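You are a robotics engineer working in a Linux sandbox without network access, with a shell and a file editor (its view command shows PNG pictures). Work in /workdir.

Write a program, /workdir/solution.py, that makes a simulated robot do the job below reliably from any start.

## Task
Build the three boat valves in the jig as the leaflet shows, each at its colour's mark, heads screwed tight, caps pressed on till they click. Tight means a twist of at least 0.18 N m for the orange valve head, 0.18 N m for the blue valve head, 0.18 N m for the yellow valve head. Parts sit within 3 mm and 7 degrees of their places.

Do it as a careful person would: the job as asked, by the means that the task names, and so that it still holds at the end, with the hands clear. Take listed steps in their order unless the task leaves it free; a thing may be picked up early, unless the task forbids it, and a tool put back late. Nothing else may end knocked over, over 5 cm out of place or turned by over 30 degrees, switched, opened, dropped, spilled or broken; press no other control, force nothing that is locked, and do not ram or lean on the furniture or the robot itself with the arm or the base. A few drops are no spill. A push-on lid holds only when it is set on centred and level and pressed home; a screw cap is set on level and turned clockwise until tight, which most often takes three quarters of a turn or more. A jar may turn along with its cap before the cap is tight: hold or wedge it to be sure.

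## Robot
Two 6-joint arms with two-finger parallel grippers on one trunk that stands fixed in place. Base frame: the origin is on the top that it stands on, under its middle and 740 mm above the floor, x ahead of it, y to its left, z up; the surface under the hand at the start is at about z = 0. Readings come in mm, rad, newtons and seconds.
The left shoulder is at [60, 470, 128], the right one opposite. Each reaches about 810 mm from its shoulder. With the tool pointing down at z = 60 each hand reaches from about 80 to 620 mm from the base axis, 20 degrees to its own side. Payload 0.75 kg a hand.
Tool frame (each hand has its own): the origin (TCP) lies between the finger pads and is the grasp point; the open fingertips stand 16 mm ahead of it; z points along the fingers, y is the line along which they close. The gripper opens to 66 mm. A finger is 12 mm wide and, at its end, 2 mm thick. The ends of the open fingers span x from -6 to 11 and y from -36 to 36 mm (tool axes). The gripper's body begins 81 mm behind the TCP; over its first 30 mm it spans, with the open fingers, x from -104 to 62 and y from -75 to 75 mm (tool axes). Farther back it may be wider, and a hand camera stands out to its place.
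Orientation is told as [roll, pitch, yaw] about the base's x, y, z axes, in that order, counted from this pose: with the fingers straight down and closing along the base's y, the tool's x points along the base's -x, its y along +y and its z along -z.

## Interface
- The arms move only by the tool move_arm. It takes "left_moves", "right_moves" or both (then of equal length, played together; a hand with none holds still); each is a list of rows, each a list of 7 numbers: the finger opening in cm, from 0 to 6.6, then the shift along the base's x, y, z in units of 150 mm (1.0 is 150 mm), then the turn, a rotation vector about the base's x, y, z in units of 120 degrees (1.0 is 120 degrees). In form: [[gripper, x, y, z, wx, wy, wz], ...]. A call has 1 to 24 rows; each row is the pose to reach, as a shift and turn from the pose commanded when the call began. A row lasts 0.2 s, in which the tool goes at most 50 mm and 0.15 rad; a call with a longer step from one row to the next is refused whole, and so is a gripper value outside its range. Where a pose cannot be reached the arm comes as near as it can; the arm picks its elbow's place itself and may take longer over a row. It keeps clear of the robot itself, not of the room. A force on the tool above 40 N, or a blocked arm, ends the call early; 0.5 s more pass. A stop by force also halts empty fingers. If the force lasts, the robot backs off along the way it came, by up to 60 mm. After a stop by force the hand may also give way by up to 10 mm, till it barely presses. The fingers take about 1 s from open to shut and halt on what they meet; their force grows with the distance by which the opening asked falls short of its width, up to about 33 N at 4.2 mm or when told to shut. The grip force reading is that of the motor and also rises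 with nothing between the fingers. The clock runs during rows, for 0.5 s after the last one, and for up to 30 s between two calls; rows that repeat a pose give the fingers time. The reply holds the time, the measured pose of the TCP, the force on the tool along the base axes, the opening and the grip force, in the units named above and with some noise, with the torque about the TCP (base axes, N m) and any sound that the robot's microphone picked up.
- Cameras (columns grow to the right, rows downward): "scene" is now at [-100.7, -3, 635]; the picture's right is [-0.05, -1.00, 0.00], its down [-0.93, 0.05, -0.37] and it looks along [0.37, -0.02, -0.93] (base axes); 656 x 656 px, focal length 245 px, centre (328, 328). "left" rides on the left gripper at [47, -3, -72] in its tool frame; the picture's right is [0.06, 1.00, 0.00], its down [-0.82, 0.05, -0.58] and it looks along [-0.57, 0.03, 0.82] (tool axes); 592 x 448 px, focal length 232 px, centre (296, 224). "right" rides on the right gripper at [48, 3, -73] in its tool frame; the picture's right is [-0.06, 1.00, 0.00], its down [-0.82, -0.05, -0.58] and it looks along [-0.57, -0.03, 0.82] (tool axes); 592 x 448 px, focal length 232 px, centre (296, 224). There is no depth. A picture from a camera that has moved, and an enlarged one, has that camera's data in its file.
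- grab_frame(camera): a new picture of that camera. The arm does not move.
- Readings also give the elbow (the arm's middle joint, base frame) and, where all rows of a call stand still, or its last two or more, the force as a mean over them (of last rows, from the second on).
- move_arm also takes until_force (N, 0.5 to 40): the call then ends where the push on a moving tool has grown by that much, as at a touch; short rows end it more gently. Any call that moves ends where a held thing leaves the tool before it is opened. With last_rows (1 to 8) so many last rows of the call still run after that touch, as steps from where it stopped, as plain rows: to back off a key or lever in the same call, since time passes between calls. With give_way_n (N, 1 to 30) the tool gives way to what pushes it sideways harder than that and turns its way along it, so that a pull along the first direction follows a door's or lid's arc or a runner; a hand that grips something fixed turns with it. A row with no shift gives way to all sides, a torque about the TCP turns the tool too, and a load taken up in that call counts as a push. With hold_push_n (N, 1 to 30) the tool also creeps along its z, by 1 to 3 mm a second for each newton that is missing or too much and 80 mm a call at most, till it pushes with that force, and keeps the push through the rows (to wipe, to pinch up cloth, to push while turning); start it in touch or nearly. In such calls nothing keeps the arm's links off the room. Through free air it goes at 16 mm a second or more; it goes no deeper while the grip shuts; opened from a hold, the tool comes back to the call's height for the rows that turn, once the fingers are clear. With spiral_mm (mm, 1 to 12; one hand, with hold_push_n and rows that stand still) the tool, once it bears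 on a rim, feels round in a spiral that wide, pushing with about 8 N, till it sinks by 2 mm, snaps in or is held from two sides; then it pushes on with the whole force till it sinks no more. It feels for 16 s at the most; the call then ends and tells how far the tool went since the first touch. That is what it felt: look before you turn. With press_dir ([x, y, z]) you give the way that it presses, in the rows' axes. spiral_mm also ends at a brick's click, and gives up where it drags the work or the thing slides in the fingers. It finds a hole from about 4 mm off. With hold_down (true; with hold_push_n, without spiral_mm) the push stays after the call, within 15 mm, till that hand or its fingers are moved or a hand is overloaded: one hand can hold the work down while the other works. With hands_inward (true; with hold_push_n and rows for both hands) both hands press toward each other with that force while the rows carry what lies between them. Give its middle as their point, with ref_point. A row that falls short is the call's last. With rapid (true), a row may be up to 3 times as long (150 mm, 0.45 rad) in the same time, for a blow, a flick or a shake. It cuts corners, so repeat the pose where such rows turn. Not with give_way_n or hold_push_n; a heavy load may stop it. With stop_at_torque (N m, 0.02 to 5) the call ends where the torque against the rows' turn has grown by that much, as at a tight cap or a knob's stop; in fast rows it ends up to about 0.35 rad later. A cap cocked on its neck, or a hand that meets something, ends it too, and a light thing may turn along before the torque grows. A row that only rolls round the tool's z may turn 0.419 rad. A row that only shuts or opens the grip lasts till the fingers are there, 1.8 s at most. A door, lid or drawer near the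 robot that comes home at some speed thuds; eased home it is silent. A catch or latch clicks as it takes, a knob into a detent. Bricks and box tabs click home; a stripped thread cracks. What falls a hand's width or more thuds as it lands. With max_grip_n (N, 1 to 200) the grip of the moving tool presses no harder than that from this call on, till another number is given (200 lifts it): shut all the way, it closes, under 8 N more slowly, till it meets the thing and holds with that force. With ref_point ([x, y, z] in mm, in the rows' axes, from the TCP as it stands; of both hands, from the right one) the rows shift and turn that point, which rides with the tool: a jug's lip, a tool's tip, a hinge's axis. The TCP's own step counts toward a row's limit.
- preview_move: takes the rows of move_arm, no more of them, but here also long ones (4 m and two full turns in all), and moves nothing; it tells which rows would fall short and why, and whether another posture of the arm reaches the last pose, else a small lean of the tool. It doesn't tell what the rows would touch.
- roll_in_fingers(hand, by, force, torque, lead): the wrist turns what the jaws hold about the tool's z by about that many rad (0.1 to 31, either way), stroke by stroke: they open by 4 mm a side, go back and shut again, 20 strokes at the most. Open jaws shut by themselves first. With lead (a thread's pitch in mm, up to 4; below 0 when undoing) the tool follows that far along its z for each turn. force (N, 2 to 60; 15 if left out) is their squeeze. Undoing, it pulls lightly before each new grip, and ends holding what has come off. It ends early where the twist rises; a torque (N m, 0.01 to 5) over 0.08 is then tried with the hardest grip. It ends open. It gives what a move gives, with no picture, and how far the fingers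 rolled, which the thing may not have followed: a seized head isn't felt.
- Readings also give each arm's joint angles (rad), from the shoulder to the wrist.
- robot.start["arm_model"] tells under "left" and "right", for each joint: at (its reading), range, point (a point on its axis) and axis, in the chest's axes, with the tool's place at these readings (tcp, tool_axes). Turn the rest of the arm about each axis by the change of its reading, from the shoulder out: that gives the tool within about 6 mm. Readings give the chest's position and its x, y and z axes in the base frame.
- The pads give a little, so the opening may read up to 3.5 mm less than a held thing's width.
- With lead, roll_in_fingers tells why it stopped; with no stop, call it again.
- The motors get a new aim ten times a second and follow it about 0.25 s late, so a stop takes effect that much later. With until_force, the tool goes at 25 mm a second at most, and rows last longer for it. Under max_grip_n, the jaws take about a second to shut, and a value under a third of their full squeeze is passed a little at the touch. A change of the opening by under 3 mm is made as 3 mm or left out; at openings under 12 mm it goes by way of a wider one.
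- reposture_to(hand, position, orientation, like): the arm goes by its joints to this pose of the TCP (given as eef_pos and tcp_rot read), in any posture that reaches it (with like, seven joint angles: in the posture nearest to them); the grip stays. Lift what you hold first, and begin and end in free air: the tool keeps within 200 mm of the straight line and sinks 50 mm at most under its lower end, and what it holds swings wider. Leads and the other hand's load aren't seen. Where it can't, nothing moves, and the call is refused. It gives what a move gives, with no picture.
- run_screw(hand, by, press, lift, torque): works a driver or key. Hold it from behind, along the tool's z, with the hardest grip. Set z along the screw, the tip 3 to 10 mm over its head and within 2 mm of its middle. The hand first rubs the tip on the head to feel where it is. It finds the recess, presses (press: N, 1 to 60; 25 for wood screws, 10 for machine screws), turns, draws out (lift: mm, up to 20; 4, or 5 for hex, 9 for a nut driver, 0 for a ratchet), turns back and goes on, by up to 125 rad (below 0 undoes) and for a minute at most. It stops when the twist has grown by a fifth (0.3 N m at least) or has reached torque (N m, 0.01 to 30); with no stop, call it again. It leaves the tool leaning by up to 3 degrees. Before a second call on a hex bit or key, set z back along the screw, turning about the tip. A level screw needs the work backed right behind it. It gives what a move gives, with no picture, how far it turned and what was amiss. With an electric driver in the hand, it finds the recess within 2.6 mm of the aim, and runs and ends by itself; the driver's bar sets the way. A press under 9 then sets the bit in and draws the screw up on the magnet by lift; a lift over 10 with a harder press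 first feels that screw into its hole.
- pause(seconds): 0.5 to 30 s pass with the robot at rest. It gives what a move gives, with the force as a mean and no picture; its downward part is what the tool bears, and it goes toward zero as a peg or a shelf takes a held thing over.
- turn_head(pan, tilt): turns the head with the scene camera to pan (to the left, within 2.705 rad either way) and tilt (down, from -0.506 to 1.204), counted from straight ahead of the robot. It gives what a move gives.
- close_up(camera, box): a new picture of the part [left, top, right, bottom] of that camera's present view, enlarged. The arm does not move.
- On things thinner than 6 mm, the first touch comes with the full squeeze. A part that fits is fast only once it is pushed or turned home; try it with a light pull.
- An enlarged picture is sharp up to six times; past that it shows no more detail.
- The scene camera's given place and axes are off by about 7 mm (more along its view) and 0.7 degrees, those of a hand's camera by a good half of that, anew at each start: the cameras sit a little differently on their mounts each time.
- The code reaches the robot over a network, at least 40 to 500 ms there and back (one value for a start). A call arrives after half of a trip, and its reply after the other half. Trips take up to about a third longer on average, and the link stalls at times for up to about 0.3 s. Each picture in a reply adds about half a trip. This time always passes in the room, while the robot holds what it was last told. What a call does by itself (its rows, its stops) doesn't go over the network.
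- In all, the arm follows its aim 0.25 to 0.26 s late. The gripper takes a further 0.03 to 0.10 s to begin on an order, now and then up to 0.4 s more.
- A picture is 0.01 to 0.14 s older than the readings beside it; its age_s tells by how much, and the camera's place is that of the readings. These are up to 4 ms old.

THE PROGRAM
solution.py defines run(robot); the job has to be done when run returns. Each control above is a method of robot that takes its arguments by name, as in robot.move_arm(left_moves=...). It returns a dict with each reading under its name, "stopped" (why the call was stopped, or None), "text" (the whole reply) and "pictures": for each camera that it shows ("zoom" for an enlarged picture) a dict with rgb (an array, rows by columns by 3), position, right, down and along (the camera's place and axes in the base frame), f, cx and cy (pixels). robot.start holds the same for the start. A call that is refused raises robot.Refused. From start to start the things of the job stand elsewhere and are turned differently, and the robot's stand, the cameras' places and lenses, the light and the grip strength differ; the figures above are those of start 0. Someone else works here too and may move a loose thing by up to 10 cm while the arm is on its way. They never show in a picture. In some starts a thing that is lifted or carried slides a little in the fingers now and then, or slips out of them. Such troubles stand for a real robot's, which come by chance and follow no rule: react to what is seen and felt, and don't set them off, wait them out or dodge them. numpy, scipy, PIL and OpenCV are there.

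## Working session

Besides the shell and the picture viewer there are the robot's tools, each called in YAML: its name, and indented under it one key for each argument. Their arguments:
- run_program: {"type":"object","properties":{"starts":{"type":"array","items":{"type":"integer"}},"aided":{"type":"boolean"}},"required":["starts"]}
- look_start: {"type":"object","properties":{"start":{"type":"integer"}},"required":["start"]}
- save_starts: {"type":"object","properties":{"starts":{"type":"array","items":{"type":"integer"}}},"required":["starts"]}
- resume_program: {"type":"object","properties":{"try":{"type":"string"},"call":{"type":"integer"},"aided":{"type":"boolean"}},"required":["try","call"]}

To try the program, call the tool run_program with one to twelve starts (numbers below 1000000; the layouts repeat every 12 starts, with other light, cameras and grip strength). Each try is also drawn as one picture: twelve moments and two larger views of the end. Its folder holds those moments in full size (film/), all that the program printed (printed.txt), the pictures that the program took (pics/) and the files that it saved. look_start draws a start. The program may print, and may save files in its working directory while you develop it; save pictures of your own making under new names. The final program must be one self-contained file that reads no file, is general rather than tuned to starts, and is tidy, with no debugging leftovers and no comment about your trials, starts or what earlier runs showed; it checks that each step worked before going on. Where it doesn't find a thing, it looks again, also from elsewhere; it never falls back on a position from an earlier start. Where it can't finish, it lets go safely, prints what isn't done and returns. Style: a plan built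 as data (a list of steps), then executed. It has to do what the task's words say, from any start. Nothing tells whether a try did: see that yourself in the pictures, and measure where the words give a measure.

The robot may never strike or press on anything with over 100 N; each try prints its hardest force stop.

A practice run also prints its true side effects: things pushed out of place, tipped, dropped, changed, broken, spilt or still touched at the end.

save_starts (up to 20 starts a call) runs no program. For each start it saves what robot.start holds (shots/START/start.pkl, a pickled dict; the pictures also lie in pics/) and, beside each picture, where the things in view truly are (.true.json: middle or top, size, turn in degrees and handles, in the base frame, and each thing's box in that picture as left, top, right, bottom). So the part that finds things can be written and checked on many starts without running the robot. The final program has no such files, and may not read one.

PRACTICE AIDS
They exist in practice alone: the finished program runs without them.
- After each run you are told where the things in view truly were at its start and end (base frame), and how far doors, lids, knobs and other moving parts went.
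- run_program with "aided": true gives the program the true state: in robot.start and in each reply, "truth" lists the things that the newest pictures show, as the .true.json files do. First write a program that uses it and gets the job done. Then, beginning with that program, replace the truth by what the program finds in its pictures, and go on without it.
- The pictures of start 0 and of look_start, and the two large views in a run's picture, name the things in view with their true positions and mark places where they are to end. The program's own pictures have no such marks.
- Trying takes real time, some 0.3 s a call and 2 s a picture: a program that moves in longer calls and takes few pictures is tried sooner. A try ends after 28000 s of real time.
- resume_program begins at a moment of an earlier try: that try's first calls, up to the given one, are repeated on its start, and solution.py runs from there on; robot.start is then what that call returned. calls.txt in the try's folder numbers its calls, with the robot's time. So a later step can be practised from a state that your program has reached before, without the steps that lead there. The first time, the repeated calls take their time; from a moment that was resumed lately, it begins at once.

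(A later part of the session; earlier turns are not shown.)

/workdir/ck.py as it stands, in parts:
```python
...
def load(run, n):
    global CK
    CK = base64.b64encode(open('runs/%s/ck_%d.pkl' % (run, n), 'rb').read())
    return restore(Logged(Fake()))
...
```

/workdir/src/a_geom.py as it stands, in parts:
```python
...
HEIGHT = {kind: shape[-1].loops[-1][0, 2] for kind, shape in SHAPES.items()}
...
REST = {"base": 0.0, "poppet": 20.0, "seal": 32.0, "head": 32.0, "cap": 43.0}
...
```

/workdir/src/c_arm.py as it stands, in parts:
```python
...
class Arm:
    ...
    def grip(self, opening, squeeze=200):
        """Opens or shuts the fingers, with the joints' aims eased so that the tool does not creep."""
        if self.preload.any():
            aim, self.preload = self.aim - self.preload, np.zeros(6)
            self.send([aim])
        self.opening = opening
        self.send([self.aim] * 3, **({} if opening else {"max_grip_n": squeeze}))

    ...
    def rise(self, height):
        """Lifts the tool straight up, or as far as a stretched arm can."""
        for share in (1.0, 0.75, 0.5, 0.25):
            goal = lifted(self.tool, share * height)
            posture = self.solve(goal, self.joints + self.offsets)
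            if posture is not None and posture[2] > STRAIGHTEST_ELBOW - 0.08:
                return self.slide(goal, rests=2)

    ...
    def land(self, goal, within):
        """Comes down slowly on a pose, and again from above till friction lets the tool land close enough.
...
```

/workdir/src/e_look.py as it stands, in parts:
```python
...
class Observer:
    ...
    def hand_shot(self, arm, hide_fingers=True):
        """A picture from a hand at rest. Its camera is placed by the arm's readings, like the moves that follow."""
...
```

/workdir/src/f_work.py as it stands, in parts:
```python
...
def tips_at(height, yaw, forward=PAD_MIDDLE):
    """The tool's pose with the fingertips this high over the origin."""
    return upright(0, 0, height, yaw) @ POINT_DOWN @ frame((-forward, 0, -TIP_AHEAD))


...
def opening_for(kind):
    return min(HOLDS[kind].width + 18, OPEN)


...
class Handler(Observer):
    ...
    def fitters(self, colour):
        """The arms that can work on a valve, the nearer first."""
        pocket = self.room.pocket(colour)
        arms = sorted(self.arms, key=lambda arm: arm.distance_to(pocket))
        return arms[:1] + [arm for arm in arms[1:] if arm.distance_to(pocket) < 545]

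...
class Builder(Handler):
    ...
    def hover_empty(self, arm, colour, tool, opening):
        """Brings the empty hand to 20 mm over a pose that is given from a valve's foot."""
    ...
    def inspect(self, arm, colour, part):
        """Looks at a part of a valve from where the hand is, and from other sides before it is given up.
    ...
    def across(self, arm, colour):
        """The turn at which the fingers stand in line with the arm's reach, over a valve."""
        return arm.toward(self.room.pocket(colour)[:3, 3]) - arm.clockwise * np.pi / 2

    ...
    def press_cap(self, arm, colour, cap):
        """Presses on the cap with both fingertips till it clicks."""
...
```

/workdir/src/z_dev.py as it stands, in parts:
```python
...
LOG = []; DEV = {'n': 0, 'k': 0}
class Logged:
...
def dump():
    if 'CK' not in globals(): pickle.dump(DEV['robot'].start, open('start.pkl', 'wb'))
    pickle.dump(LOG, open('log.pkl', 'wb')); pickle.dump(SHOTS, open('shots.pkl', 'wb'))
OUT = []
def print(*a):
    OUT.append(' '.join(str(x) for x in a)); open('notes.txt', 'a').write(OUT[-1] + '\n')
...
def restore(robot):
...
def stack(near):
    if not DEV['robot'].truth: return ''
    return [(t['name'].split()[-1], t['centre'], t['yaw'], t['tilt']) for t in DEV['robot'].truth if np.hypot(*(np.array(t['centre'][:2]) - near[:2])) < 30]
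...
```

```bash
cd /workdir && ls runs | tail -30; ls runs/049_start311; cat runs/049_start311/printed.txt | tail -40; cat exp_base2.py; cat src/z_dev.py; cat mk.sh
```

```text
045_start212
045_start213
045_start214
045_start215
045_start216
045_start217
045_start218
045_start219
045_start220
045_start221
045_start222
045_start223
048_start1001
048_start1006
048_start1026
048_start1028
048_start1034
048_start214
049_start300
049_start301
049_start302
049_start303
049_start304
049_start305
049_start306
049_start307
049_start308
049_start309
049_start310
049_start311
calls.txt
film
film.png
pics
printed.txt
solution.py
All three valves are built.
def run(robot):
    import builtins
    robot = Logged(robot); t0 = time.time()
    try:
        B = restore(robot)
        B.work_through(PLAN[1:3])
    except Exception: print(traceback.format_exc())
    dump()
    builtins.print('\n'.join([l[:150] for l in OUT if l.startswith(('The ', 'Clearing', 'Trace'))][-14:]), 'calls %d real %.0f' % (DEV['n'], time.time() - t0))


# ---- development wrapper
import pickle, time, traceback
from PIL import Image
np.set_printoptions(precision=2, suppress=True, linewidth=190)
LOG = []; DEV = {'n': 0, 'k': 0}
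class Logged:
    def __init__(s, robot):
        s.r = robot; s.start = robot.start; s.Refused = robot.Refused; s.truth = robot.start.get('truth'); s.last = robot.start; DEV['robot'] = s
    def __getattr__(s, name):
        def call(**kw):
            r = getattr(s.r, name)(**kw); DEV['n'] += 1
            if r.get('truth'): s.truth = r['truth']
            if 'time' in r: s.last = r
            for p in r.get('pictures', {}).values(): DEV['pic'] = p
            LOG.append(dict(n=DEV['n'], call=name, args=kw, reply={k: v for k, v in r.items() if k != 'pictures'}))
            if r.get('stopped'): note('STOPPED', r['stopped'])
            if 'time' in r:
                rest = r['text'].split('head pan, tilt:')[-1].split('\n')[1:]
                rest = [l for l in rest if not l.startswith('stops so far')]
                if rest: note('TEXT', rest)
            return r
        return call
def dump():
    if 'CK' not in globals(): pickle.dump(DEV['robot'].start, open('start.pkl', 'wb'))
    pickle.dump(LOG, open('log.pkl', 'wb')); pickle.dump(SHOTS, open('shots.pkl', 'wb'))
OUT = []
def print(*a):
    OUT.append(' '.join(str(x) for x in a)); open('notes.txt', 'a').write(OUT[-1] + '\n')
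def note(*a):
    a = [x * [1, 1, 1, 1 / DEG, 1 / DEG, 1 / DEG] if isinstance(x, np.ndarray) and x.shape == (6,) else x for x in a]
    print('[%d]' % DEV['n'], *a)
def trace(tag, shot, fit, pieces=None):
    DEV['k'] += 1
    extra = ''
    T = DEV['robot'].truth
    if T and pieces is not None:
        T = T['things'] if isinstance(T, dict) else T
        w = tag.split(); c = [t for t in T if t['name'].split()[0] == w[-2:][0] and t['name'].split()[-1] == w[-1]]
        if c:
            m = carry(fit.pose, (0, 0, HEIGHT[w[-1]] / 2)); t = min(c, key=lambda t: np.linalg.norm(t['centre'] - m))
            extra = 'TRUE %s yaw %s tilt %s err %s' % (t['centre'], t['yaw'], t.get('tilt'), m - t['centre'])
    note('#%d' % DEV['k'], tag, 'sup %.2f n %d' % (fit.support, fit.count), fit.pose[:3, 3], 'yaw %.1f tilt %.1f' % (yaw_of(fit.pose) / DEG, tilt_of(fit.pose) / DEG), extra)
    im = np.clip(shot.rgb * (0.6 + 0.4 * shot.clear[..., None]), 0, 255).astype(np.uint8)
    try:
        e = finger_edges(66) if tag == 'fingers' else shot.edges(pieces or jig_pieces(DEV['B'].room.pocket_of), fit.pose)
        for p in shot.project(e.points, fit.pose):
            if abs(p).max() < 3000: cv2.circle(im, (int(p[0] * 16 - 8), int(p[1] * 16 - 8)), 12, (255, 0, 255), -1, cv2.LINE_AA, 4)
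    except Exception as x: print('trace', x)
    Image.fromarray(im).save('t%03d.jpg' % DEV['k'], quality=88)
def show_state(B):
    for a in B.arms: print(a.side, 'offsets', a.offsets / DEG, 'mount', a.mount_error * [1, 1, 1, 57.3, 57.3, 57.3], 'play', a.play * 1000)
    print('scene', B.calibration.scene_error * [1, 1, 1, 57.3, 57.3, 57.3], 'jig', B.calibration.jig_place * [1, 1, 1, 57.3])
    print('leaflet', None if B.room.leaflet is None else (B.room.leaflet[:2, 3], round(yaw_of(B.room.leaflet) / DEG, 1)), 'rail', B.room.rail)
    print('loose', [(str(p), np.round(p.pose[:2, 3]).tolist()) for p in B.room.loose])

def checkpoint(B):
    d = dict(arms=[{k: v for k, v in a.__dict__.items() if k not in ('robot', 'part', 'reply')} for a in B.arms],
             parts=[a.part and a.part.__dict__ for a in B.arms], state=B.calibration.state, root=B.calibration.root,
             loose=[p.__dict__ for p in B.room.loose], built={c: [p.__dict__ for p in v] for c, v in B.room.built.items()},
             room={k: getattr(B.room, k) for k in ('pocket_of', 'leaflet', 'rail', 'misses', 'patches')}, lost=B.lost and B.lost.__dict__, upset=B.upset, balance=B.balance, n=DEV['n'], k=DEV['k'],
             last={k: v for k, v in DEV['robot'].last.items() if k != 'pictures'},
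             over=dict(camera=B.overview.camera, focal=B.overview.focal, centre=B.overview.centre, size=B.overview.size))
    pickle.dump(d, open('ck_%d.pkl' % DEV['n'], 'wb'))
def restore(robot):
    import base64
    d = pickle.loads(base64.b64decode(CK)); B = Builder.__new__(Builder); B.robot = robot; B.arms = []
    def part(p):
        o = Part.__new__(Part); o.score = 1; o.seated = p['kind'] != 'seal' or p['pose'][2, 3] < 35; o.__dict__.update(p); return o
    for a, p in zip(d['arms'], d['parts']):
        A = Arm.__new__(Arm); A.__dict__.update(a); A.clicked = False; A.clockwise = -np.sign(A.axes[5, 2]); A.robot = robot; A.part = p and part(p); A.reply = d['last']; B.arms.append(A)
    B.calibration = Calibration(B.arms); B.calibration.state[:] = d['state']; B.calibration.root = d['root']
    B.room = Room(B.arms, B.calibration); B.room.__dict__.update(d['room']); B.room.loose = [part(p) for p in d['loose']]
    B.room.built = {c: [part(p) for p in v] for c, v in d['built'].items()}; B.balance = d['balance']; B.lost = d.get('lost') and part(d['lost']); B.upset = d.get('upset', True)
    B.overview = Shot.__new__(Shot); B.overview.__dict__.update(d['over']); DEV.update(n=d['n'], k=d['k'], B=B); robot.last = d['last']
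    return B
def tr(kind, near):
    c = [t for t in DEV['robot'].truth if t['name'].endswith(kind)]
    if not c: return None
    t = min(c, key=lambda t: np.linalg.norm(np.array(t['centre'][:2]) - near[:2])); return t['centre'], t['tilt'], t['yaw'], t['foot_top_z']
def force(arm):
    return arm.reading('mean force') if arm.side + '_mean force' in arm.reply else arm.reading('contact_force')
def stack(near):
    if not DEV['robot'].truth: return ''
    return [(t['name'].split()[-1], t['centre'], t['yaw'], t['tilt']) for t in DEV['robot'].truth if np.hypot(*(np.array(t['centre'][:2]) - near[:2])) < 30]
def history(first, side, near, kinds):
    for e in LOG:
        r = e['reply']
        if e['n'] > first and r.get('truth') and side + '_eef_pos' in r:
            print(e['n'], r[side + '_eef_pos'], r[side + '_grip_width'], r[side + '_grip_force'], r[side + '_contact_force'], r.get('heard') or '',
                  [(t['name'].split()[-1], t['centre'], t['tilt']) for t in r['truth'] if t['name'].split()[-1] in kinds and np.hypot(*(np.array(t['centre'][:2]) - near[:2])) < 30])
SHOTS = []
_hand_shot = Observer.hand_shot
def hand_shot_logged(self, arm, *a, **k):
    shot = _hand_shot(self, arm, *a, **k); p = DEV['pic']
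    SHOTS.append(dict(n=DEV['n'], k=DEV['k'], png=cv2.imencode('.png', np.asarray(p['rgb'], np.uint8))[1], pic={k: p[k] for k in ('f', 'cx', 'cy')}, camera=shot.camera.copy(),
                      balance=shot.balance, tool=arm.tool, width=arm.width, side=arm.side, truth=DEV['robot'].truth, jig=self.calibration.jig, pocket_of=dict(self.room.pocket_of),
                      part=arm.part and dict(arm.part.__dict__), held=arm.held.copy(), loose=[dict(p.__dict__) for p in self.room.loose],
                      built={c: [dict(p.__dict__) for p in v] for c, v in self.room.built.items()}))
    return shot
Observer.hand_shot = hand_shot_logged
# usage: mk.sh [exp file] [checkpoint]
cat src/[a-f]_*.py src/z_dev.py ${1:-exp.py} > solution.py
if [ -n "$2" ]; then echo "CK='$(base64 -w0 $2)'" >> solution.py; fi
python3 -c "import ast;ast.parse(open('solution.py').read())"
```

```bash
cd /workdir && cmp solution.py old/solution_049.py && echo same; ls runs/045_start219 | grep -v '^t[0-9]' | head -50; grep -n "cap" runs/045_start219/notes.txt | cut -c1-220 | tail -40
```

```text
same
calls.txt
ck_1006.pkl
ck_1009.pkl
ck_1112.pkl
ck_1194.pkl
ck_1248.pkl
ck_1285.pkl
ck_1289.pkl
ck_1293.pkl
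ck_142.pkl
ck_208.pkl
ck_244.pkl
ck_353.pkl
ck_417.pkl
ck_43.pkl
ck_514.pkl
ck_629.pkl
ck_733.pkl
ck_737.pkl
ck_80.pkl
ck_886.pkl
ck_890.pkl
film
film.png
log.pkl
notes.txt
pics
printed.txt
shots.pkl
solution.py
start.pkl
687:[1148] #188 0.95 orange cap sup 0.95 n 79 [165.63  -2.02  -0.4 ] yaw 75.2 tilt 0.2 TRUE [162.0, 0.0, 8.0] yaw 116.0 tilt 0 err [ 3.62 -2.   -0.4 ]
688:[1148] flipped cap 73 37 0.56
691:[1155] #189 held orange cap sup 0.96 n 78 [165.82  -1.72  -0.05] yaw 75.2 tilt 0.1 TRUE [162.0, 0.0, 8.0] yaw 116.0 tilt 0 err [ 3.83 -1.72 -0.05]
696:[1160] #190 held orange cap sup 0.82 n 78 [271.61  44.23  85.56] yaw 90.3 tilt 0.2 TRUE [268.0, 45.0, 94.0] yaw 131.0 tilt 0 err [ 3.59 -0.75 -0.44]
704:[1175] set orange cap 0.8148199205817548
709:[1181] #195 top orange cap sup 0.96 n 57 [273.72  44.11  56.62] yaw 89.3 tilt 0.2 TRUE [271.0, 45.0, 64.0] yaw 132.0 tilt 0 err [ 2.74 -0.91  0.62]
710:[1181] top [ 0.14 -0.03 43.15] [('base', [271.0, 45.0, 30.0], -91.0, 0), ('seal', [271.0, 46.0, 35.0], -45.0, 0), ('poppet', [270.0, 45.0, 46.0], -3.0, 0), ('head', [271.0, 45.0, 53.0], 162.0, 0), ('cap', [271.0, 45.
713:[1193] pushed orange cap True
714:[1194] ===== cap blue
717:[1196] fetch blue cap right True slant 0
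719:[1198] #196 0.96 blue cap sup 0.93 n 56 [ 293.26 -297.14   -0.63] yaw -0.0 tilt 0.1 TRUE [287.0, -297.0, 8.0] yaw -94.0 tilt 0 err [ 6.26 -0.16 -0.63]
720:[1198] flipped cap 50 26 0.54
721:[1200] #197 0.96 blue cap sup 1.00 n 78 [ 292.98 -297.06   -0.32] yaw 0.0 tilt 0.1 TRUE [287.0, -297.0, 8.0] yaw -94.0 tilt 0 err [ 5.97 -0.07 -0.32]
722:[1200] flipped cap 78 42 0.59
725:[1208] #198 held blue cap sup 1.00 n 75 [ 292.96 -296.73   -0.6 ] yaw 0.0 tilt 0.1 TRUE [287.0, -297.0, 8.0] yaw -95.0 tilt 0 err [ 5.98  0.28 -0.6 ]
730:[1213] #199 held blue cap sup 0.84 n 75 [274.15 -51.88  83.12] yaw 15.7 tilt 0.2 TRUE [270.0, -52.0, 91.0] yaw -79.0 tilt 0 err [4.17 0.12 0.12]
738:[1226] set blue cap 0.49535438123190545
743:[1232] #204 top blue cap sup 0.88 n 57 [274.59 -49.94  56.66] yaw 90.0 tilt 0.3 TRUE [271.0, -50.0, 64.0] yaw -79.0 tilt 0 err [3.6  0.1  0.66]
744:[1232] top [-0.07 -0.16 42.96] [('seal', [271.0, -50.0, 35.0], -61.0, 0), ('base', [271.0, -50.0, 30.0], 89.0, 0), ('poppet', [272.0, -50.0, 46.0], -118.0, 0), ('head', [271.0, -50.0, 53.0], 180.0, 0), ('cap', [271.0
747:[1247] pushed blue cap True
748:[1248] ===== cap yellow
750:[1249] fetch yellow cap right True slant 0
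752:[1251] #205 0.95 yellow cap sup 0.98 n 54 [ 233.32 -412.87   -0.16] yaw 0.0 tilt 0.3 TRUE [227.0, -412.0, 8.0] yaw 29.0 tilt 0 err [ 6.29 -0.89 -0.16]
753:[1251] flipped cap 53 29 0.57
754:[1253] #206 0.94 yellow cap sup 0.96 n 79 [ 233.49 -412.73   -0.67] yaw 0.0 tilt 0.3 TRUE [227.0, -412.0, 8.0] yaw 29.0 tilt 0 err [ 6.49 -0.76 -0.67]
755:[1253] flipped cap 75 39 0.57
758:[1261] #207 held yellow cap sup 0.99 n 74 [ 233.5  -413.86   -0.02] yaw 0.0 tilt 0.1 TRUE [227.0, -413.0, 8.0] yaw 29.0 tilt 0 err [ 6.52 -0.87 -0.02]
763:[1266] #208 held yellow cap sup 0.82 n 74 [ 275.82 -146.51   85.02] yaw 45.4 tilt 0.2 TRUE [271.0, -147.0, 93.0] yaw 74.0 tilt 0 err [4.84 0.52 0.02]
771:[1279] set yellow cap 0.685790500849194
777:[1285] #213 top yellow cap sup 0.96 n 57 [ 275.26 -145.18   56.84] yaw 89.6 tilt 0.2 TRUE [271.0, -145.0, 64.0] yaw 74.0 tilt 0 err [ 4.25 -0.15  0.84]
778:[1285] top [ 0.02  0.17 43.4 ] [('poppet', [271.0, -145.0, 46.0], 84.0, 0), ('base', [271.0, -145.0, 30.0], 88.0, 0), ('seal', [270.0, -146.0, 35.0], 136.0, 0), ('head', [271.0, -145.0, 53.0], 64.0, 0), ('cap', [271.
779:[1285] ===== cap orange
786:[1289] #216 top orange cap sup 0.90 n 63 [273.65  44.42  55.12] yaw 89.5 tilt 0.3 TRUE [270.0, 45.0, 63.0] yaw 132.0 tilt 0 err [ 3.68 -0.57  0.12]
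787:[1289] top [ 0.09 -0.02 41.61] [('base', [270.0, 45.0, 30.0], -91.0, 0), ('seal', [270.0, 46.0, 35.0], -45.0, 0), ('poppet', [269.0, 45.0, 46.0], -3.0, 0), ('head', [270.0, 45.0, 53.0], 162.0, 0), ('cap', [270.0, 45.
788:[1289] ===== cap blue
795:[1293] #219 top blue cap sup 0.77 n 64 [274.35 -50.54  55.32] yaw 89.5 tilt 0.3 TRUE [270.0, -50.0, 63.0] yaw -79.0 tilt 0 err [ 4.31 -0.54  0.32]
796:[1293] top [-0.1  -0.1  41.77] [('seal', [270.0, -50.0, 35.0], -60.0, 0), ('base', [270.0, -50.0, 30.0], 89.0, 0), ('poppet', [271.0, -50.0, 46.0], -118.0, 0), ('head', [270.0, -50.0, 53.0], -180.0, 0), ('cap', [270.
797:[1293] ===== cap yellow
803:[1296] #222 top yellow cap sup 0.92 n 64 [ 275.41 -145.11   56.54] yaw 89.5 tilt 0.5 TRUE [271.0, -145.0, 64.0] yaw 74.0 tilt 0 err [ 4.35 -0.08  0.54]
804:[1296] top [-0.01  0.01 42.82] [('poppet', [271.0, -145.0, 46.0], 84.0, 0), ('base', [271.0, -145.0, 30.0], 88.0, 0), ('seal', [270.0, -146.0, 35.0], 136.0, 0), ('head', [271.0, -145.0, 53.0], 64.0, 0), ('cap', [271.
```

```bash
cd /workdir && grep -n "def press" -A45 src/*.py | grep -v press_cap | head -120; grep -n "def carry_out" -A70 src/f_work.py; grep -n "clicked\|seated" src/[a-f]_*.py
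```

```text
src/c_arm.py:205:    def press(self, goal, most, step=1.5, till_click=False):
src/c_arm.py-206-        """Goes straight down to a pose in small steps, pushing with up to most newtons, and eases off.
src/c_arm.py-207-        The aim leads the joints by as much as the push bends them, so the tool does not drift.
src/c_arm.py-208-        Returns the height that is left."""
src/c_arm.py-209-        def posture_at(height):
src/c_arm.py-210-            return self.posture_near(lifted(goal, height), self.joints)
src/c_arm.py-211-        lag, push, moving, stalls = self.aim - self.joints, 0.0, 1.0, 0
src/c_arm.py-212-        left = self.tool[2, 3] - goal[2, 3]
src/c_arm.py-213-        track = []  # dev
src/c_arm.py-214-        for _ in range(60):
src/c_arm.py-215-            arrived = self.clicked if till_click else left < 2 and stalls > 2
src/c_arm.py-216-            if arrived or left < 0.4 or self.bearing > most or push > most + 10:
src/c_arm.py-217-                break
src/c_arm.py-218-            stride, moving = (step, moving) if push else (min(step, left), 1.0)
src/c_arm.py-219-            posture = posture_at(left - moving * stride)
src/c_arm.py-220-            if not push:
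src/c_arm.py-221-                way = posture - self.joints
src/c_arm.py-222-                preload = np.where(np.abs(way) > SMALLEST_TURN, np.sign(way) * self.play, self.preload)
src/c_arm.py-223-                lag, self.preload = lag + 0.55 * (preload - self.preload), preload
src/c_arm.py-224-            down = -self.chain(self.joints)[1][2]
src/c_arm.py-225-            give = down @ (down / STIFFNESS)
src/c_arm.py-226-            aim = posture + lag + down / STIFFNESS * (push + (1 - moving) * stride / give)
src/c_arm.py-227-            try:
src/c_arm.py-228-                self.send([(self.aim + aim) / 2, aim, aim])
src/c_arm.py-229-            except Stopped:
src/c_arm.py-230-                return self.tool[2, 3] - goal[2, 3]
src/c_arm.py-231-            sunk = left - (self.tool[2, 3] - goal[2, 3])
src/c_arm.py-232-            left, moving = left - sunk, np.clip(sunk / stride, 0, 1)
src/c_arm.py-233-            if push or self.bearing > 2:
src/c_arm.py-234-                push = max(push + (stride - sunk) / give, 0)
src/c_arm.py-235-                lag += 0.4 * (posture_at(left) - self.joints)
src/c_arm.py-236-            else:
src/c_arm.py-237-                lag += 0.7 * (posture - self.joints)
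src/c_arm.py-238-            stalls = stalls + 1 if moving < 0.25 and push else 0
src/c_arm.py-239-            track.append("%.1f/%.0f/%.0f/%.1f" % (left, push, self.bearing, apart(goal, self.tool)))  # dev
src/c_arm.py-240-        note("press", *track)
src/c_arm.py-241-        if push > 1:
src/c_arm.py-242-            self.send([self.joints + lag] * 2)
src/c_arm.py-243-        return left
src/c_arm.py-244-
src/c_arm.py-245-    def land(self, goal, within):
src/c_arm.py-246-        """Comes down slowly on a pose, and again from above till friction lets the tool land close enough.
src/c_arm.py-247-        Eases off where something is in the way. Returns the height that is left."""
src/c_arm.py-248-        for attempt in range(5):
src/c_arm.py-249-            if attempt:
src/c_arm.py-250-                self.rise(10)
--
src/f_work.py-514-        """Presses on the cap with both fingertips till it clicks."""
src/f_work.py-515-        yaw = self.across(arm, colour)
src/f_work.py-516-        self.hover_empty(arm, colour, tips_at(REST["cap"] + HEIGHT["cap"], yaw), 14.0)
src/f_work.py-517-        foot, lid = self.inspect(arm, colour, cap)
src/f_work.py-518-        if cap.seated:
src/f_work.py-519-            return
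src/f_work.py-520-        foot = foot @ frame((*lid[:2, 3], 0))
src/f_work.py-521-        arm.slide(foot @ tips_at(lid[2, 3] + HEIGHT["cap"] + 7, yaw), pace=4)
src/f_work.py-522-        arm.clicked = False
src/f_work.py-523-        arm.press(foot @ tips_at(SEAT["cap"] + HEIGHT["cap"] - 4, yaw), HOME_PUSH, 2.0, till_click=True)
src/f_work.py-524-        note("pushed", cap, arm.clicked)
src/f_work.py-525-        arm.rise(25)
src/f_work.py-526-        cap.seated = arm.clicked
src/f_work.py-527-        if not cap.seated:
src/f_work.py-528-            raise Trouble(f"the {cap} does not click")
src/f_work.py-529-
src/f_work.py-530-    def screw_head(self, arm, colour, head):
src/f_work.py-531-        """Turns the head clockwise, stroke by stroke, till it is tight. The hand bears down meanwhile,
src/f_work.py-532-        which keeps the base in its pocket. A hand that is thrown off centre takes a new grip to tighten."""
src/f_work.py-533-        tips, idle, snug = HOLDS["head"].tips, [], False
src/f_work.py-534-        start = tips_at(REST["head"] + tips + 10, self.across(arm, colour), 0)
src/f_work.py-535-        self.hover_empty(arm, colour, start, opening_for("head"))
src/f_work.py-536-        for _ in range(8):
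src/f_work.py-537-            arm.roll(-WRIST_RANGE - arm.clockwise * arm.joints[5])
src/f_work.py-538-            foot, top = self.inspect(arm, colour, head)
src/f_work.py-539-            arm.land(foot @ tips_at(max(top[2, 3], SEAT["head"]) + tips + 1, yaw_of(arm.tool), 0), 1.2)
src/f_work.py-540-            start = arm.joints[5]  # dev
src/f_work.py-541-            snug, tight = snug or self.run_down(arm, idle), False
src/f_work.py-542-            if snug and apart(arm.tool, foot) < 3:
src/f_work.py-543-                snug, tight = False, self.tighten(arm, np.median(idle or [0.07]))
src/f_work.py-544-            note("stroke", abs(arm.joints[5] - start), arm.tool[:3, 3] - foot[:3, 3], arm.reading("torque"), force(arm))
src/f_work.py-545-            arm.grip(opening_for("head"))
src/f_work.py-546-            arm.rise(25)
src/f_work.py-547-            head.seated = tight and self.inspect(arm, colour, head)[1][2, 3] < SEAT["head"] + 2.5
src/f_work.py-548-            if head.seated:
src/f_work.py-549-                return
src/f_work.py-550-        raise Trouble(f"the {head} does not screw down tight")
src/f_work.py-551-
src/f_work.py-552-    @staticmethod
src/f_work.py-553-    def run_down(arm, idle):
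src/f_work.py-554-        """One stroke with a light grip. Returns whether the head resists; if not, notes the idle twist."""
src/f_work.py-555-        arm.grip(0.0, 15)
src/f_work.py-556-        try:
src/f_work.py-557-            arm.roll(2 * WRIST_RANGE - 0.4, 0.13, SCREW_PUSH, stop_at_torque=0.12)
src/f_work.py-558-        except Stopped:
622:    def carry_out(self, step):
623-        """Does one step of the plan, trying again after trouble. Returns whether it is done."""
624-        built, askew, self.tried = self.room.built[step.colour], False, ()
625-        for attempt in range(10):
626-            checkpoint(self)
627-            try:
628-                if self.upset:
629-                    self.clear_hands()
630-                    self.survey()
631-                    self.upset = False
632-                arm = self.fitters(step.colour)[0]
633-                if askew:
634-                    self.centre(arm, step.colour)
635-                if not self.room.has(step.colour, step.kind):
636-                    arm = self.fetch(step.kind, step.colour)
637-                    self.set_on(arm, step.colour, fussy=attempt < 5)
638-                step.finish(self, arm, step.colour, next(part for part in built if part.kind == step.kind))
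639-                return True
640-            except Trouble as trouble:
641-                print(f"The {step.colour} valve's {step.kind}, attempt {attempt + 1}: {trouble}")
642-                self.upset, askew = True, isinstance(trouble, Askew)
643-                self.note_losses(step.colour)
644-                if isinstance(trouble, Missing):
645-                    break
646-        return False
647-
648-    def work_through(self, steps):
649-        """Does steps in their order, but none on a valve whose step before is not done.
650-        Returns the steps that are left, or have come undone."""
651-        left = []
652-        for step in steps:
653-            note("=====", step.kind, step.colour)
654-            if step.colour in [other.colour for other in left] or not self.carry_out(step):
655-                left.append(step)
656-        return [step for step in PLAN if step in left or not self.room.has(step.colour, step.kind)]
657-
658-
659-# ------------------------------------------------------------------ the plan
660-
661-# A step fetches a part and sets it on the valve of a colour, unless it is there already; then it finishes
662-# the part off and checks it. A poppet lies loose, so it is checked again just before the head hides it.
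663-Step = namedtuple("Step", "kind colour finish")
664-ROUNDS = [
665-    [("base", Builder.check_seat)],
666-    [("poppet", Builder.check_seat)],
667-    [("seal", Builder.seat_seal)],
668-    [("poppet", Builder.check_seat), ("head", Builder.screw_head)],
669-    [("cap", Builder.press_cap)],
670-    [("cap", Builder.check_seat)],
671-]
672-PLAN = [Step(kind, colour, finish) for jobs in ROUNDS for colour in COLOURS for kind, finish in jobs]
673-
674-
675-def run(robot):
676-    builder, undone = Builder(robot), PLAN
677-    try:
678-        builder.prepare()
679-        for _ in range(3):
680-            undone = builder.work_through(undone)
681-    except Trouble as trouble:
682-        print(f"The work cannot begin: {trouble}")
683-    builder.retire()
684-    for step in undone:
685-        print(f"Not done: the {step.colour} valve's {step.kind}")
686-    if not undone:
687-        print("All three valves are built.")
src/c_arm.py:38:        self.part, self.held, self.clicked = None, np.eye(4), False
src/c_arm.py:96:        self.clicked |= any(word in str(reply.get("heard")) for word in ("snap", "click"))
src/c_arm.py:215:            arrived = self.clicked if till_click else left < 2 and stalls > 2
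src/d_room.py:41:    """A part, and how well it matched its picture. On a valve, seated tells that it was seen in its final place."""
src/d_room.py:44:        self.kind, self.colour, self.pose, self.score, self.seated = kind, colour, pose, score, False
src/d_room.py:74:    """The pieces of a valve as far as it is built. A part that has play, or is not yet seated,
src/d_room.py:81:        elif part.seated:
src/e_look.py:224:        if fit.support < 0.45 or (askew and not built[0].seated):
src/f_work.py:407:        arm.clicked, lowest = False, REST[kind] - 1
src/f_work.py:416:        part.seated = kind == "cap" and arm.clicked
src/f_work.py:484:        part.seated = True
src/f_work.py:494:            seal.seated = ring[2, 3] < SEAT["seal"] + 2.2 and not askew or ring[2, 3] < REST["seal"] - 2 and home
src/f_work.py:495:            if seal.seated:
src/f_work.py:508:            note("pushed", seal, left, arm.clicked)
src/f_work.py:518:        if cap.seated:
src/f_work.py:522:        arm.clicked = False
src/f_work.py:524:        note("pushed", cap, arm.clicked)
src/f_work.py:526:        cap.seated = arm.clicked
src/f_work.py:527:        if not cap.seated:
src/f_work.py:547:            head.seated = tight and self.inspect(arm, colour, head)[1][2, 3] < SEAT["head"] + 2.5
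src/f_work.py:548:            if head.seated:
```

```bash
cd /workdir && cat > exp_cap.py <<'EOF'
def run(robot):
    import builtins
    robot = Logged(robot); t0 = time.time()
    try:
        B = restore(robot)
        cap = B.room.built["yellow"][-1]
        cap.seated = False
        arm = B.fitters("yellow")[0]
        n0 = DEV['n']
        try:
            B.press_cap(arm, "yellow", cap)
        except Trouble as t:
            print('TROUBLE', t)
        B.inspect(arm, "yellow", cap)
        for e in LOG:
            r = e['reply']
            if r.get('heard'): print('HEARD', e['n'], r['heard'])
    except Exception: print(traceback.format_exc())
    dump()
    builtins.print('\n'.join([l[:420] for l in OUT][-30:]), 'calls %d real %.0f' % (DEV['n'], time.time() - t0))
EOF
sh mk.sh exp_cap.py runs/045_start219/ck_1285.pkl; sed -n 1275,1290p runs/045_start219/calls.txt | cut -c1-160
python3 - <<'EOF'
import pickle
L = pickle.load(open('runs/045_start219/log.pkl','rb'))
for e in L:
    r = e['reply']
    if r.get('heard') and e['n']>1140: print(e['n'], e['call'], r['heard'], r.get('right_grip_width'), r.get('right_contact_force'), r.get('left_contact_force'))
EOF
```

```text
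1275 1655.3 s move_arm
1276 1656.4 s move_arm
1277 1657.6 s move_arm
1278 1658.8 s move_arm
1279 1659.7 s move_arm
1280 1660.5 s move_arm
1281 1661.8 s move_arm
1282 1663.2 s move_arm
1283 1667.3 s move_arm
1284 1668.5 s move_arm
1285 1668.5 s grab_frame
1286 1671.9 s move_arm
1287 1675.9 s move_arm
1288 1677.0 s move_arm
1289 1677.1 s grab_frame
1290 1681.0 s move_arm
1192 move_arm snap 49.1 [0.3, 0.4, 0.2] [-0.1, 0.5, 15.9]
1246 move_arm snap 14.4 [1.0, 2.0, 19.8] [0.9, -0.1, 0.5]
1281 move_arm snap 42.8 [-1.9, -1.7, -0.9] [-1.1, 0.4, -0.7]
```

resume_program:
  try: "045_start219"
  call: 1285
  aided: true

```text
start 219: the program ran to its end; ended at 1691 s after 21 calls; force stops 0; side effects: none; picture: runs/050_start219/film.png
truly, at the start (base frame, mm): orange valve base middle [135.0, -49.0, 17.0], turned -92.0 degrees; white poppet middle [420.0, 127.0, 13.0], turned 115.0 degrees; black seal middle [405.0, 200.0, 4.0], turned 0.0 degrees; blue valve base middle [229.0, 358.0, 17.0], turned 135.0 degrees; white poppet middle [333.0, 109.0, 13.0], turned 58.0 degrees; black seal middle [236.0, 209.0, 4.0], turned -28.0 degrees; yellow valve base middle [437.0, -1.0, 17.0], turned 25.0 degrees; white poppet middle [452.0, 341.0, 13.0], turned 42.0 degrees; black seal middle [386.0, 313.0, 4.0], turned -152.0 degrees; orange valve head middle [426.0, -218.0, 14.0], turned 78.0 degrees; orange dust cap middle [441.0, -449.0, 8.0], turned 41.0 degrees; blue valve head middle [194.0, -294.0, 14.0], turned -176.0 degrees; blue dust cap middle [287.0, -297.0, 8.0], turned -94.0 degrees; yellow valve head middle [165.0, -199.0, 14.0], turned 71.0 degrees; yellow dust cap middle [227.0, -412.0, 8.0], turned 29.0 degrees; leaflet middle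 [619.0, -101.0, 133.0], turned -89.0 degrees
truly, at the end (base frame, mm): orange valve base middle [270.0, 45.0, 30.0], turned -91.0 degrees; white poppet middle [271.0, -146.0, 46.0], turned 84.0 degrees; black seal middle [270.0, -50.0, 35.0], turned -60.0 degrees; blue valve base middle [270.0, -50.0, 30.0], turned 89.0 degrees; white poppet middle [271.0, -50.0, 46.0], turned -118.0 degrees; black seal middle [270.0, 46.0, 35.0], turned -45.0 degrees; yellow valve base middle [270.0, -145.0, 30.0], turned 89.0 degrees; black seal middle [270.0, -146.0, 35.0], turned 136.0 degrees; orange valve head middle [270.0, 45.0, 53.0], turned 162.0 degrees; orange dust cap middle [270.0, 45.0, 63.0], turned 132.0 degrees; blue valve head middle [270.0, -50.0, 53.0], turned -180.0 degrees; blue dust cap middle [270.0, -50.0, 63.0], turned -79.0 degrees; yellow valve head middle [270.0, -145.0, 53.0], turned 64.0 degrees; yellow dust cap middle [270.0, -145.0, 64.0], turned 75.0 degrees; leaflet middle [619.0, -101.0, 133.0], turned -89.0 degrees
[1288] #214 jig sup 0.99 n 155 [273.91 -50.55   0.24] yaw 0.4 tilt 0.2 
[1288] jig off [ 0.18 -0.08  0.05 -0.18  0.08  0.08]
[1288] #215 yellow base sup 0.74 n 84 [ 275.21 -145.09   13.53] yaw 89.3 tilt 0.2 TRUE [271.0, -145.0, 30.0] yaw 88.0 tilt 0 err [ 4.23 -0.03  0.53]
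[1288] base off [ 0.55  0.41 -0.01 -0.01 -0.04 -1.16]
[1288] #216 top yellow cap sup 0.95 n 55 [ 275.45 -145.29   56.43] yaw 89.3 tilt 0.4 TRUE [271.0, -145.0, 64.0] yaw 74.0 tilt 0 err [ 4.42 -0.23  0.43]
[1288] top [-0.34 -0.21 42.9 ] [('poppet', [271.0, -145.0, 46.0], 84.0, 0), ('base', [271.0, -145.0, 30.0], 88.0, 0), ('seal', [270.0, -146.0, 35.0], 136.0, 0), ('head', [271.0, -145.0, 53.0], 64.0, 0), ('cap', [271.0, -145.0, 64.0], 74.0, 0)]
[1303] press 9.4/0/-0/0.7 6.4/0/-0/0.6 5.1/0/2/0.5 5.0/3/10/0.5 5.0/6/8/0.5 5.0/9/11/0.5 5.0/13/14/0.5 5.0/16/14/0.5 5.0/19/16/0.4 5.0/22/19/0.4 5.0/25/24/0.5 5.0/28/25/0.5 4.9/32/29/0.4 4.9/35/33/0.5
[1304] pushed yellow cap False
TROUBLE the yellow cap does not click
[1306] #217 jig sup 0.99 n 170 [273.85 -50.63   0.42] yaw 0.4 tilt 0.2 
[1306] jig off [ 0.02 -0.17  0.21 -0.17  0.08  0.02]
[1306] #218 yellow base sup 0.86 n 83 [ 274.43 -145.38   13.7 ] yaw 89.4 tilt 0.2 TRUE [270.0, -145.0, 30.0] yaw 89.0 tilt 0 err [ 4.45 -0.32  0.7 ]
[1306] base off [-0.08  0.22 -0.   -0.01 -0.03 -0.96]
[1306] #219 top yellow cap sup 0.96 n 56 [ 274.75 -145.52   56.85] yaw 89.4 tilt 0.2 TRUE [270.0, -145.0, 64.0] yaw 75.0 tilt 0 err [ 4.74 -0.5   0.85]
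[1306] top [-0.27 -0.28 43.14] [('poppet', [271.0, -146.0, 46.0], 84.0, 0), ('base', [270.0, -145.0, 30.0], 89.0, 0), ('seal', [270.0, -146.0, 35.0], 136.0, 0), ('head', [270.0, -145.0, 53.0], 64.0, 0), ('cap', [270.0, -145.0, 64.0], 75.0, 0)] calls 1306 real 38
```

```bash
cd /workdir && grep -n "HOLDS = " -A10 src/*.py | head -30; grep -n "^REST\|^SEAT\|^ENTRY\|^HEIGHT\|^HOME_PUSH" src/*.py; grep -n "def rise" -A22 src/c_arm.py; grep -n "def grip" -A16 src/c_arm.py
cat > exp_cap.py <<'EOF'
def run(robot):
    import builtins
    robot = Logged(robot); t0 = time.time()
    try:
        B = restore(robot)
        cap = B.room.built["yellow"][-1]
        arm = B.fitters("yellow")[0]
        yaw = B.across(arm, "yellow")
        B.hover_empty(arm, "yellow", tips_at(REST["cap"] + HEIGHT["cap"], yaw), opening_for("cap"))
        foot, lid = B.inspect(arm, "yellow", cap)
        arm.land(foot @ tips_at(lid[2, 3] + 9, yaw), 1.2)
        arm.grip(0.0, 10)
        print('GRIP', arm.width)
        arm.rise(14)
        B.hand_shot(arm)
        print('LIFTED', stack(foot[:3, 3]))
        for e in LOG:
            r = e['reply']
            if r.get('heard'): print('HEARD', e['n'], r['heard'])
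    except Exception: print(traceback.format_exc())
    dump()
    builtins.print('\n'.join([l[:420] for l in OUT][-8:]), 'calls %d real %.0f' % (DEV['n'], time.time() - t0))
EOF
sh mk.sh exp_cap.py runs/045_start219/ck_1285.pkl
```

```text
src/f_work.py:9:HOLDS = {
src/f_work.py-10-    "base": Hold(34.8, 23.5, 33.0, 25, 0.0),
src/f_work.py-11-    "poppet": Hold(12.0, 18.0, 16.0, 15, 0.0),
src/f_work.py-12-    "seal": Hold(5.0, 2.5, 4.0, 15, 21.0),
src/f_work.py-13-    "head": Hold(48.6, 3.5, 8.0, 25, 0.0),
src/f_work.py-14-    "cap": Hold(35.0, 4.0, 8.0, 12, 0.0),
src/f_work.py-15-}
src/f_work.py-16-PAD_MIDDLE, PAD_DEPTH = 2.8, 4.0
src/f_work.py-17-HOVER = 60.0
src/f_work.py-18-SAG = 16.0              # how far a hand may sink under its way on a long swing
src/f_work.py-19-TURNS = np.arange(-11, 13) * 15 * DEG
src/a_geom.py:148:HEIGHT = {kind: shape[-1].loops[-1][0, 2] for kind, shape in SHAPES.items()}
src/a_geom.py:153:ENTRY = {"base": 7.0, "poppet": 34.0, "seal": 34.0, "head": 34.0, "cap": 54.0}
src/a_geom.py:154:REST = {"base": 0.0, "poppet": 20.0, "seal": 32.0, "head": 32.0, "cap": 43.0}
src/a_geom.py:155:SEAT = {"base": 0.0, "poppet": 20.0, "seal": 18.0, "head": 26.0, "cap": 42.0}
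src/f_work.py:376:HOME_PUSH = 32.0
197:    def rise(self, height):
198-        """Lifts the tool straight up, or as far as a stretched arm can."""
199-        for share in (1.0, 0.75, 0.5, 0.25):
200-            goal = lifted(self.tool, share * height)
201-            posture = self.solve(goal, self.joints + self.offsets)
202-            if posture is not None and posture[2] > STRAIGHTEST_ELBOW - 0.08:
203-                return self.slide(goal, rests=2)
204-
205-    def press(self, goal, most, step=1.5, till_click=False):
206-        """Goes straight down to a pose in small steps, pushing with up to most newtons, and eases off.
207-        The aim leads the joints by as much as the push bends them, so the tool does not drift.
208-        Returns the height that is left."""
209-        def posture_at(height):
210-            return self.posture_near(lifted(goal, height), self.joints)
211-        lag, push, moving, stalls = self.aim - self.joints, 0.0, 1.0, 0
212-        left = self.tool[2, 3] - goal[2, 3]
213-        track = []  # dev
214-        for _ in range(60):
215-            arrived = self.clicked if till_click else left < 2 and stalls > 2
216-            if arrived or left < 0.4 or self.bearing > most or push > most + 10:
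217-                break
218-            stride, moving = (step, moving) if push else (min(step, left), 1.0)
219-            posture = posture_at(left - moving * stride)
156:    def grip(self, opening, squeeze=200):
157-        """Opens or shuts the fingers, with the joints' aims eased so that the tool does not creep."""
158-        if self.preload.any():
159-            aim, self.preload = self.aim - self.preload, np.zeros(6)
160-            self.send([aim])
161-        self.opening = opening
162-        self.send([self.aim] * 3, **({} if opening else {"max_grip_n": squeeze}))
163-
164-    def follow(self, postures, pace=30.0, rests=1):
165-        """Goes through joint postures at up to pace mm a row. Each joint's aim leads it by the
166-        lag that its friction holds, which is learnt from the misses."""
167-        lag, before = self.aim - self.joints - self.preload, self.preload
168-        aims, last, preload = [self.aim], self.joints, self.preload
169-        for posture in postures:
170-            moving = np.abs(posture - last) > SMALLEST_TURN
171-            preload = np.where(moving, np.sign(posture - last) * self.play, preload)
172-            posture = np.where(moving, posture, last)
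```

resume_program:
  try: "045_start219"
  call: 1285
  aided: true

```text
start 219: the program ran to its end; ended at 1692 s after 21 calls; force stops 0; side effects: boat cap yellow is still touched; picture: runs/051_start219/film.png
truly, at the start (base frame, mm): orange valve base middle [135.0, -49.0, 17.0], turned -92.0 degrees; white poppet middle [420.0, 127.0, 13.0], turned 115.0 degrees; black seal middle [405.0, 200.0, 4.0], turned 0.0 degrees; blue valve base middle [229.0, 358.0, 17.0], turned 135.0 degrees; white poppet middle [333.0, 109.0, 13.0], turned 58.0 degrees; black seal middle [236.0, 209.0, 4.0], turned -28.0 degrees; yellow valve base middle [437.0, -1.0, 17.0], turned 25.0 degrees; white poppet middle [452.0, 341.0, 13.0], turned 42.0 degrees; black seal middle [386.0, 313.0, 4.0], turned -152.0 degrees; orange valve head middle [426.0, -218.0, 14.0], turned 78.0 degrees; orange dust cap middle [441.0, -449.0, 8.0], turned 41.0 degrees; blue valve head middle [194.0, -294.0, 14.0], turned -176.0 degrees; blue dust cap middle [287.0, -297.0, 8.0], turned -94.0 degrees; yellow valve head middle [165.0, -199.0, 14.0], turned 71.0 degrees; yellow dust cap middle [227.0, -412.0, 8.0], turned 29.0 degrees; leaflet middle [619.0, -101.0, 133.0], turned -89.0 degrees
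truly, at the end (base frame, mm): orange valve base middle [270.0, 45.0, 30.0], turned -91.0 degrees; black seal middle [270.0, -50.0, 35.0], turned -60.0 degrees; blue valve base middle [270.0, -50.0, 30.0], turned 89.0 degrees; yellow valve base middle [270.0, -144.0, 45.0], turned 88.0 degrees; orange valve head middle [270.0, 45.0, 53.0], turned 162.0 degrees; orange dust cap middle [270.0, 45.0, 63.0], turned 132.0 degrees; blue valve head middle [270.0, -50.0, 53.0], turned -180.0 degrees; blue dust cap middle [270.0, -50.0, 63.0], turned -79.0 degrees; yellow valve head middle [270.0, -144.0, 68.0], turned 64.0 degrees; yellow dust cap middle [270.0, -144.0, 80.0], turned 74.0 degrees; leaflet middle [619.0, -101.0, 133.0], turned -89.0 degrees
[1288] #215 yellow base sup 0.82 n 163 [ 275.37 -145.45   13.54] yaw 89.1 tilt 0.2 TRUE [271.0, -145.0, 30.0] yaw 88.0 tilt 0 err [ 4.4  -0.4   0.54]
[1288] base off [ 0.79  0.07  0.05  0.09  0.04 -1.19]
[1288] #216 top yellow cap sup 0.93 n 70 [ 275.39 -145.3    56.55] yaw 89.1 tilt 0.5 TRUE [271.0, -145.0, 64.0] yaw 74.0 tilt 0 err [ 4.36 -0.24  0.55]
[1288] top [ 0.02  0.06 43.  ] [('base', [271.0, -145.0, 30.0], 88.0, 0), ('head', [271.0, -145.0, 53.0], 64.0, 0), ('cap', [271.0, -145.0, 64.0], 74.0, 0)]
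[1293] press 3.5/0/-1/1.3 2.3/0/1/0.3 1.5/0/-1/1.1 -1.6/0/-1/0.7
[1302] press 5.6/0/-2/0.1 5.7/0/-0/0.1 5.2/0/-1/1.7 3.6/0/-3/1.0 2.4/0/0/0.3 1.3/0/-0/0.8 0.2/0/-0/1.1
GRIP 34.1
LIFTED [('base', [270.0, -144.0, 45.0], 88.0, 1), ('head', [270.0, -144.0, 68.0], 64.0, 1), ('cap', [270.0, -144.0, 80.0], 74.0, 1)] calls 1306 real 18
```

```bash
cd /workdir && cp old/solution_049.py solution.py && for s in 300 305 311; do cmp solution.py runs/049_start$s/solution.py && echo "same as run $s"; done; python3 -c "import ast;ast.parse(open('solution.py').read());print('parses')"; wc -l solution.py; grep -n "^import\|^from" solution.py; echo ---; grep -n -i "truth\|open(\|pickle\|# dev\|note(\|trace(\|checkpoint\|trial\|debug\|start [0-9]" solution.py; echo ---; grep -n "print(" solution.py; echo ---; for d in runs/049_start*; do echo "$d: $(tr '\n' '|' < $d/printed.txt | cut -c1-330)"; done
```

```text
same as run 300
same as run 305
same as run 311
parses
1966 solution.py
6:import copy
7:import re
8:from collections import namedtuple
9:from itertools import islice
11:import cv2
12:import numpy as np
13:from scipy.optimize import least_squares
14:from scipy.spatial.transform import Rotation
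---
315:    def trace(self, points, pose):
329:        points, ways = (np.vstack(rows) for rows in zip(*(self.trace(loop, pose) for loop in loops)))
342:            lines = [self.trace(np.vstack(piece.loops), pose)] + [self.trace_hole(hole, pose) for hole in holes]
344:                points, ways = self.trace(loop, pose)
---
1901:                print(f"Clearing the hands: {trouble}")
1921:                print(f"The {step.colour} valve's {step.kind}, attempt {attempt + 1}: {trouble}")
1961:        print(f"The work cannot begin: {trouble}")
1964:        print(f"Not done: the {step.colour} valve's {step.kind}")
1966:        print("All three valves are built.")
---
runs/049_start300: The yellow valve's base, attempt 1: the yellow base is not where it was|All three valves are built.|
runs/049_start301: The yellow valve's poppet, attempt 1: the white poppet is not where it was|The blue valve's head, attempt 1: the blue head has slid in the fingers|All three valves are built.|
runs/049_start302: All three valves are built.|
runs/049_start303: The blue valve's head, attempt 1: the blue head is not where it was|All three valves are built.|
runs/049_start304: The orange valve's head, attempt 1: the orange head is not where it was|All three valves are built.|
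runs/049_start305: The blue valve's head, attempt 1: the right hand was stopped: stopped in row 4 (right hand): the held thing left the tool; the commanded pose is now the measured one|All three valves are built.|
runs/049_start306: The orange valve's head, attempt 1: the orange head has slid in the fingers|The orange valve's cap, attempt 1: the orange cap is not where it was|All three valves are built.|
runs/049_start307: All three valves are built.|
runs/049_start308: All three valves are built.|
runs/049_start309: The yellow valve's seal, attempt 1: the left hand was stopped: stopped in row 10 (left hand): the held thing left the tool; the commanded pose is now the measured one|All three valves are built.|
runs/049_start310: The yellow valve's base, attempt 1: the fingers missed the yellow base|The orange valve's poppet, attempt 1: the white poppet has slid in the fingers|All three valves are built.|
runs/049_start311: All three valves are built.|
```

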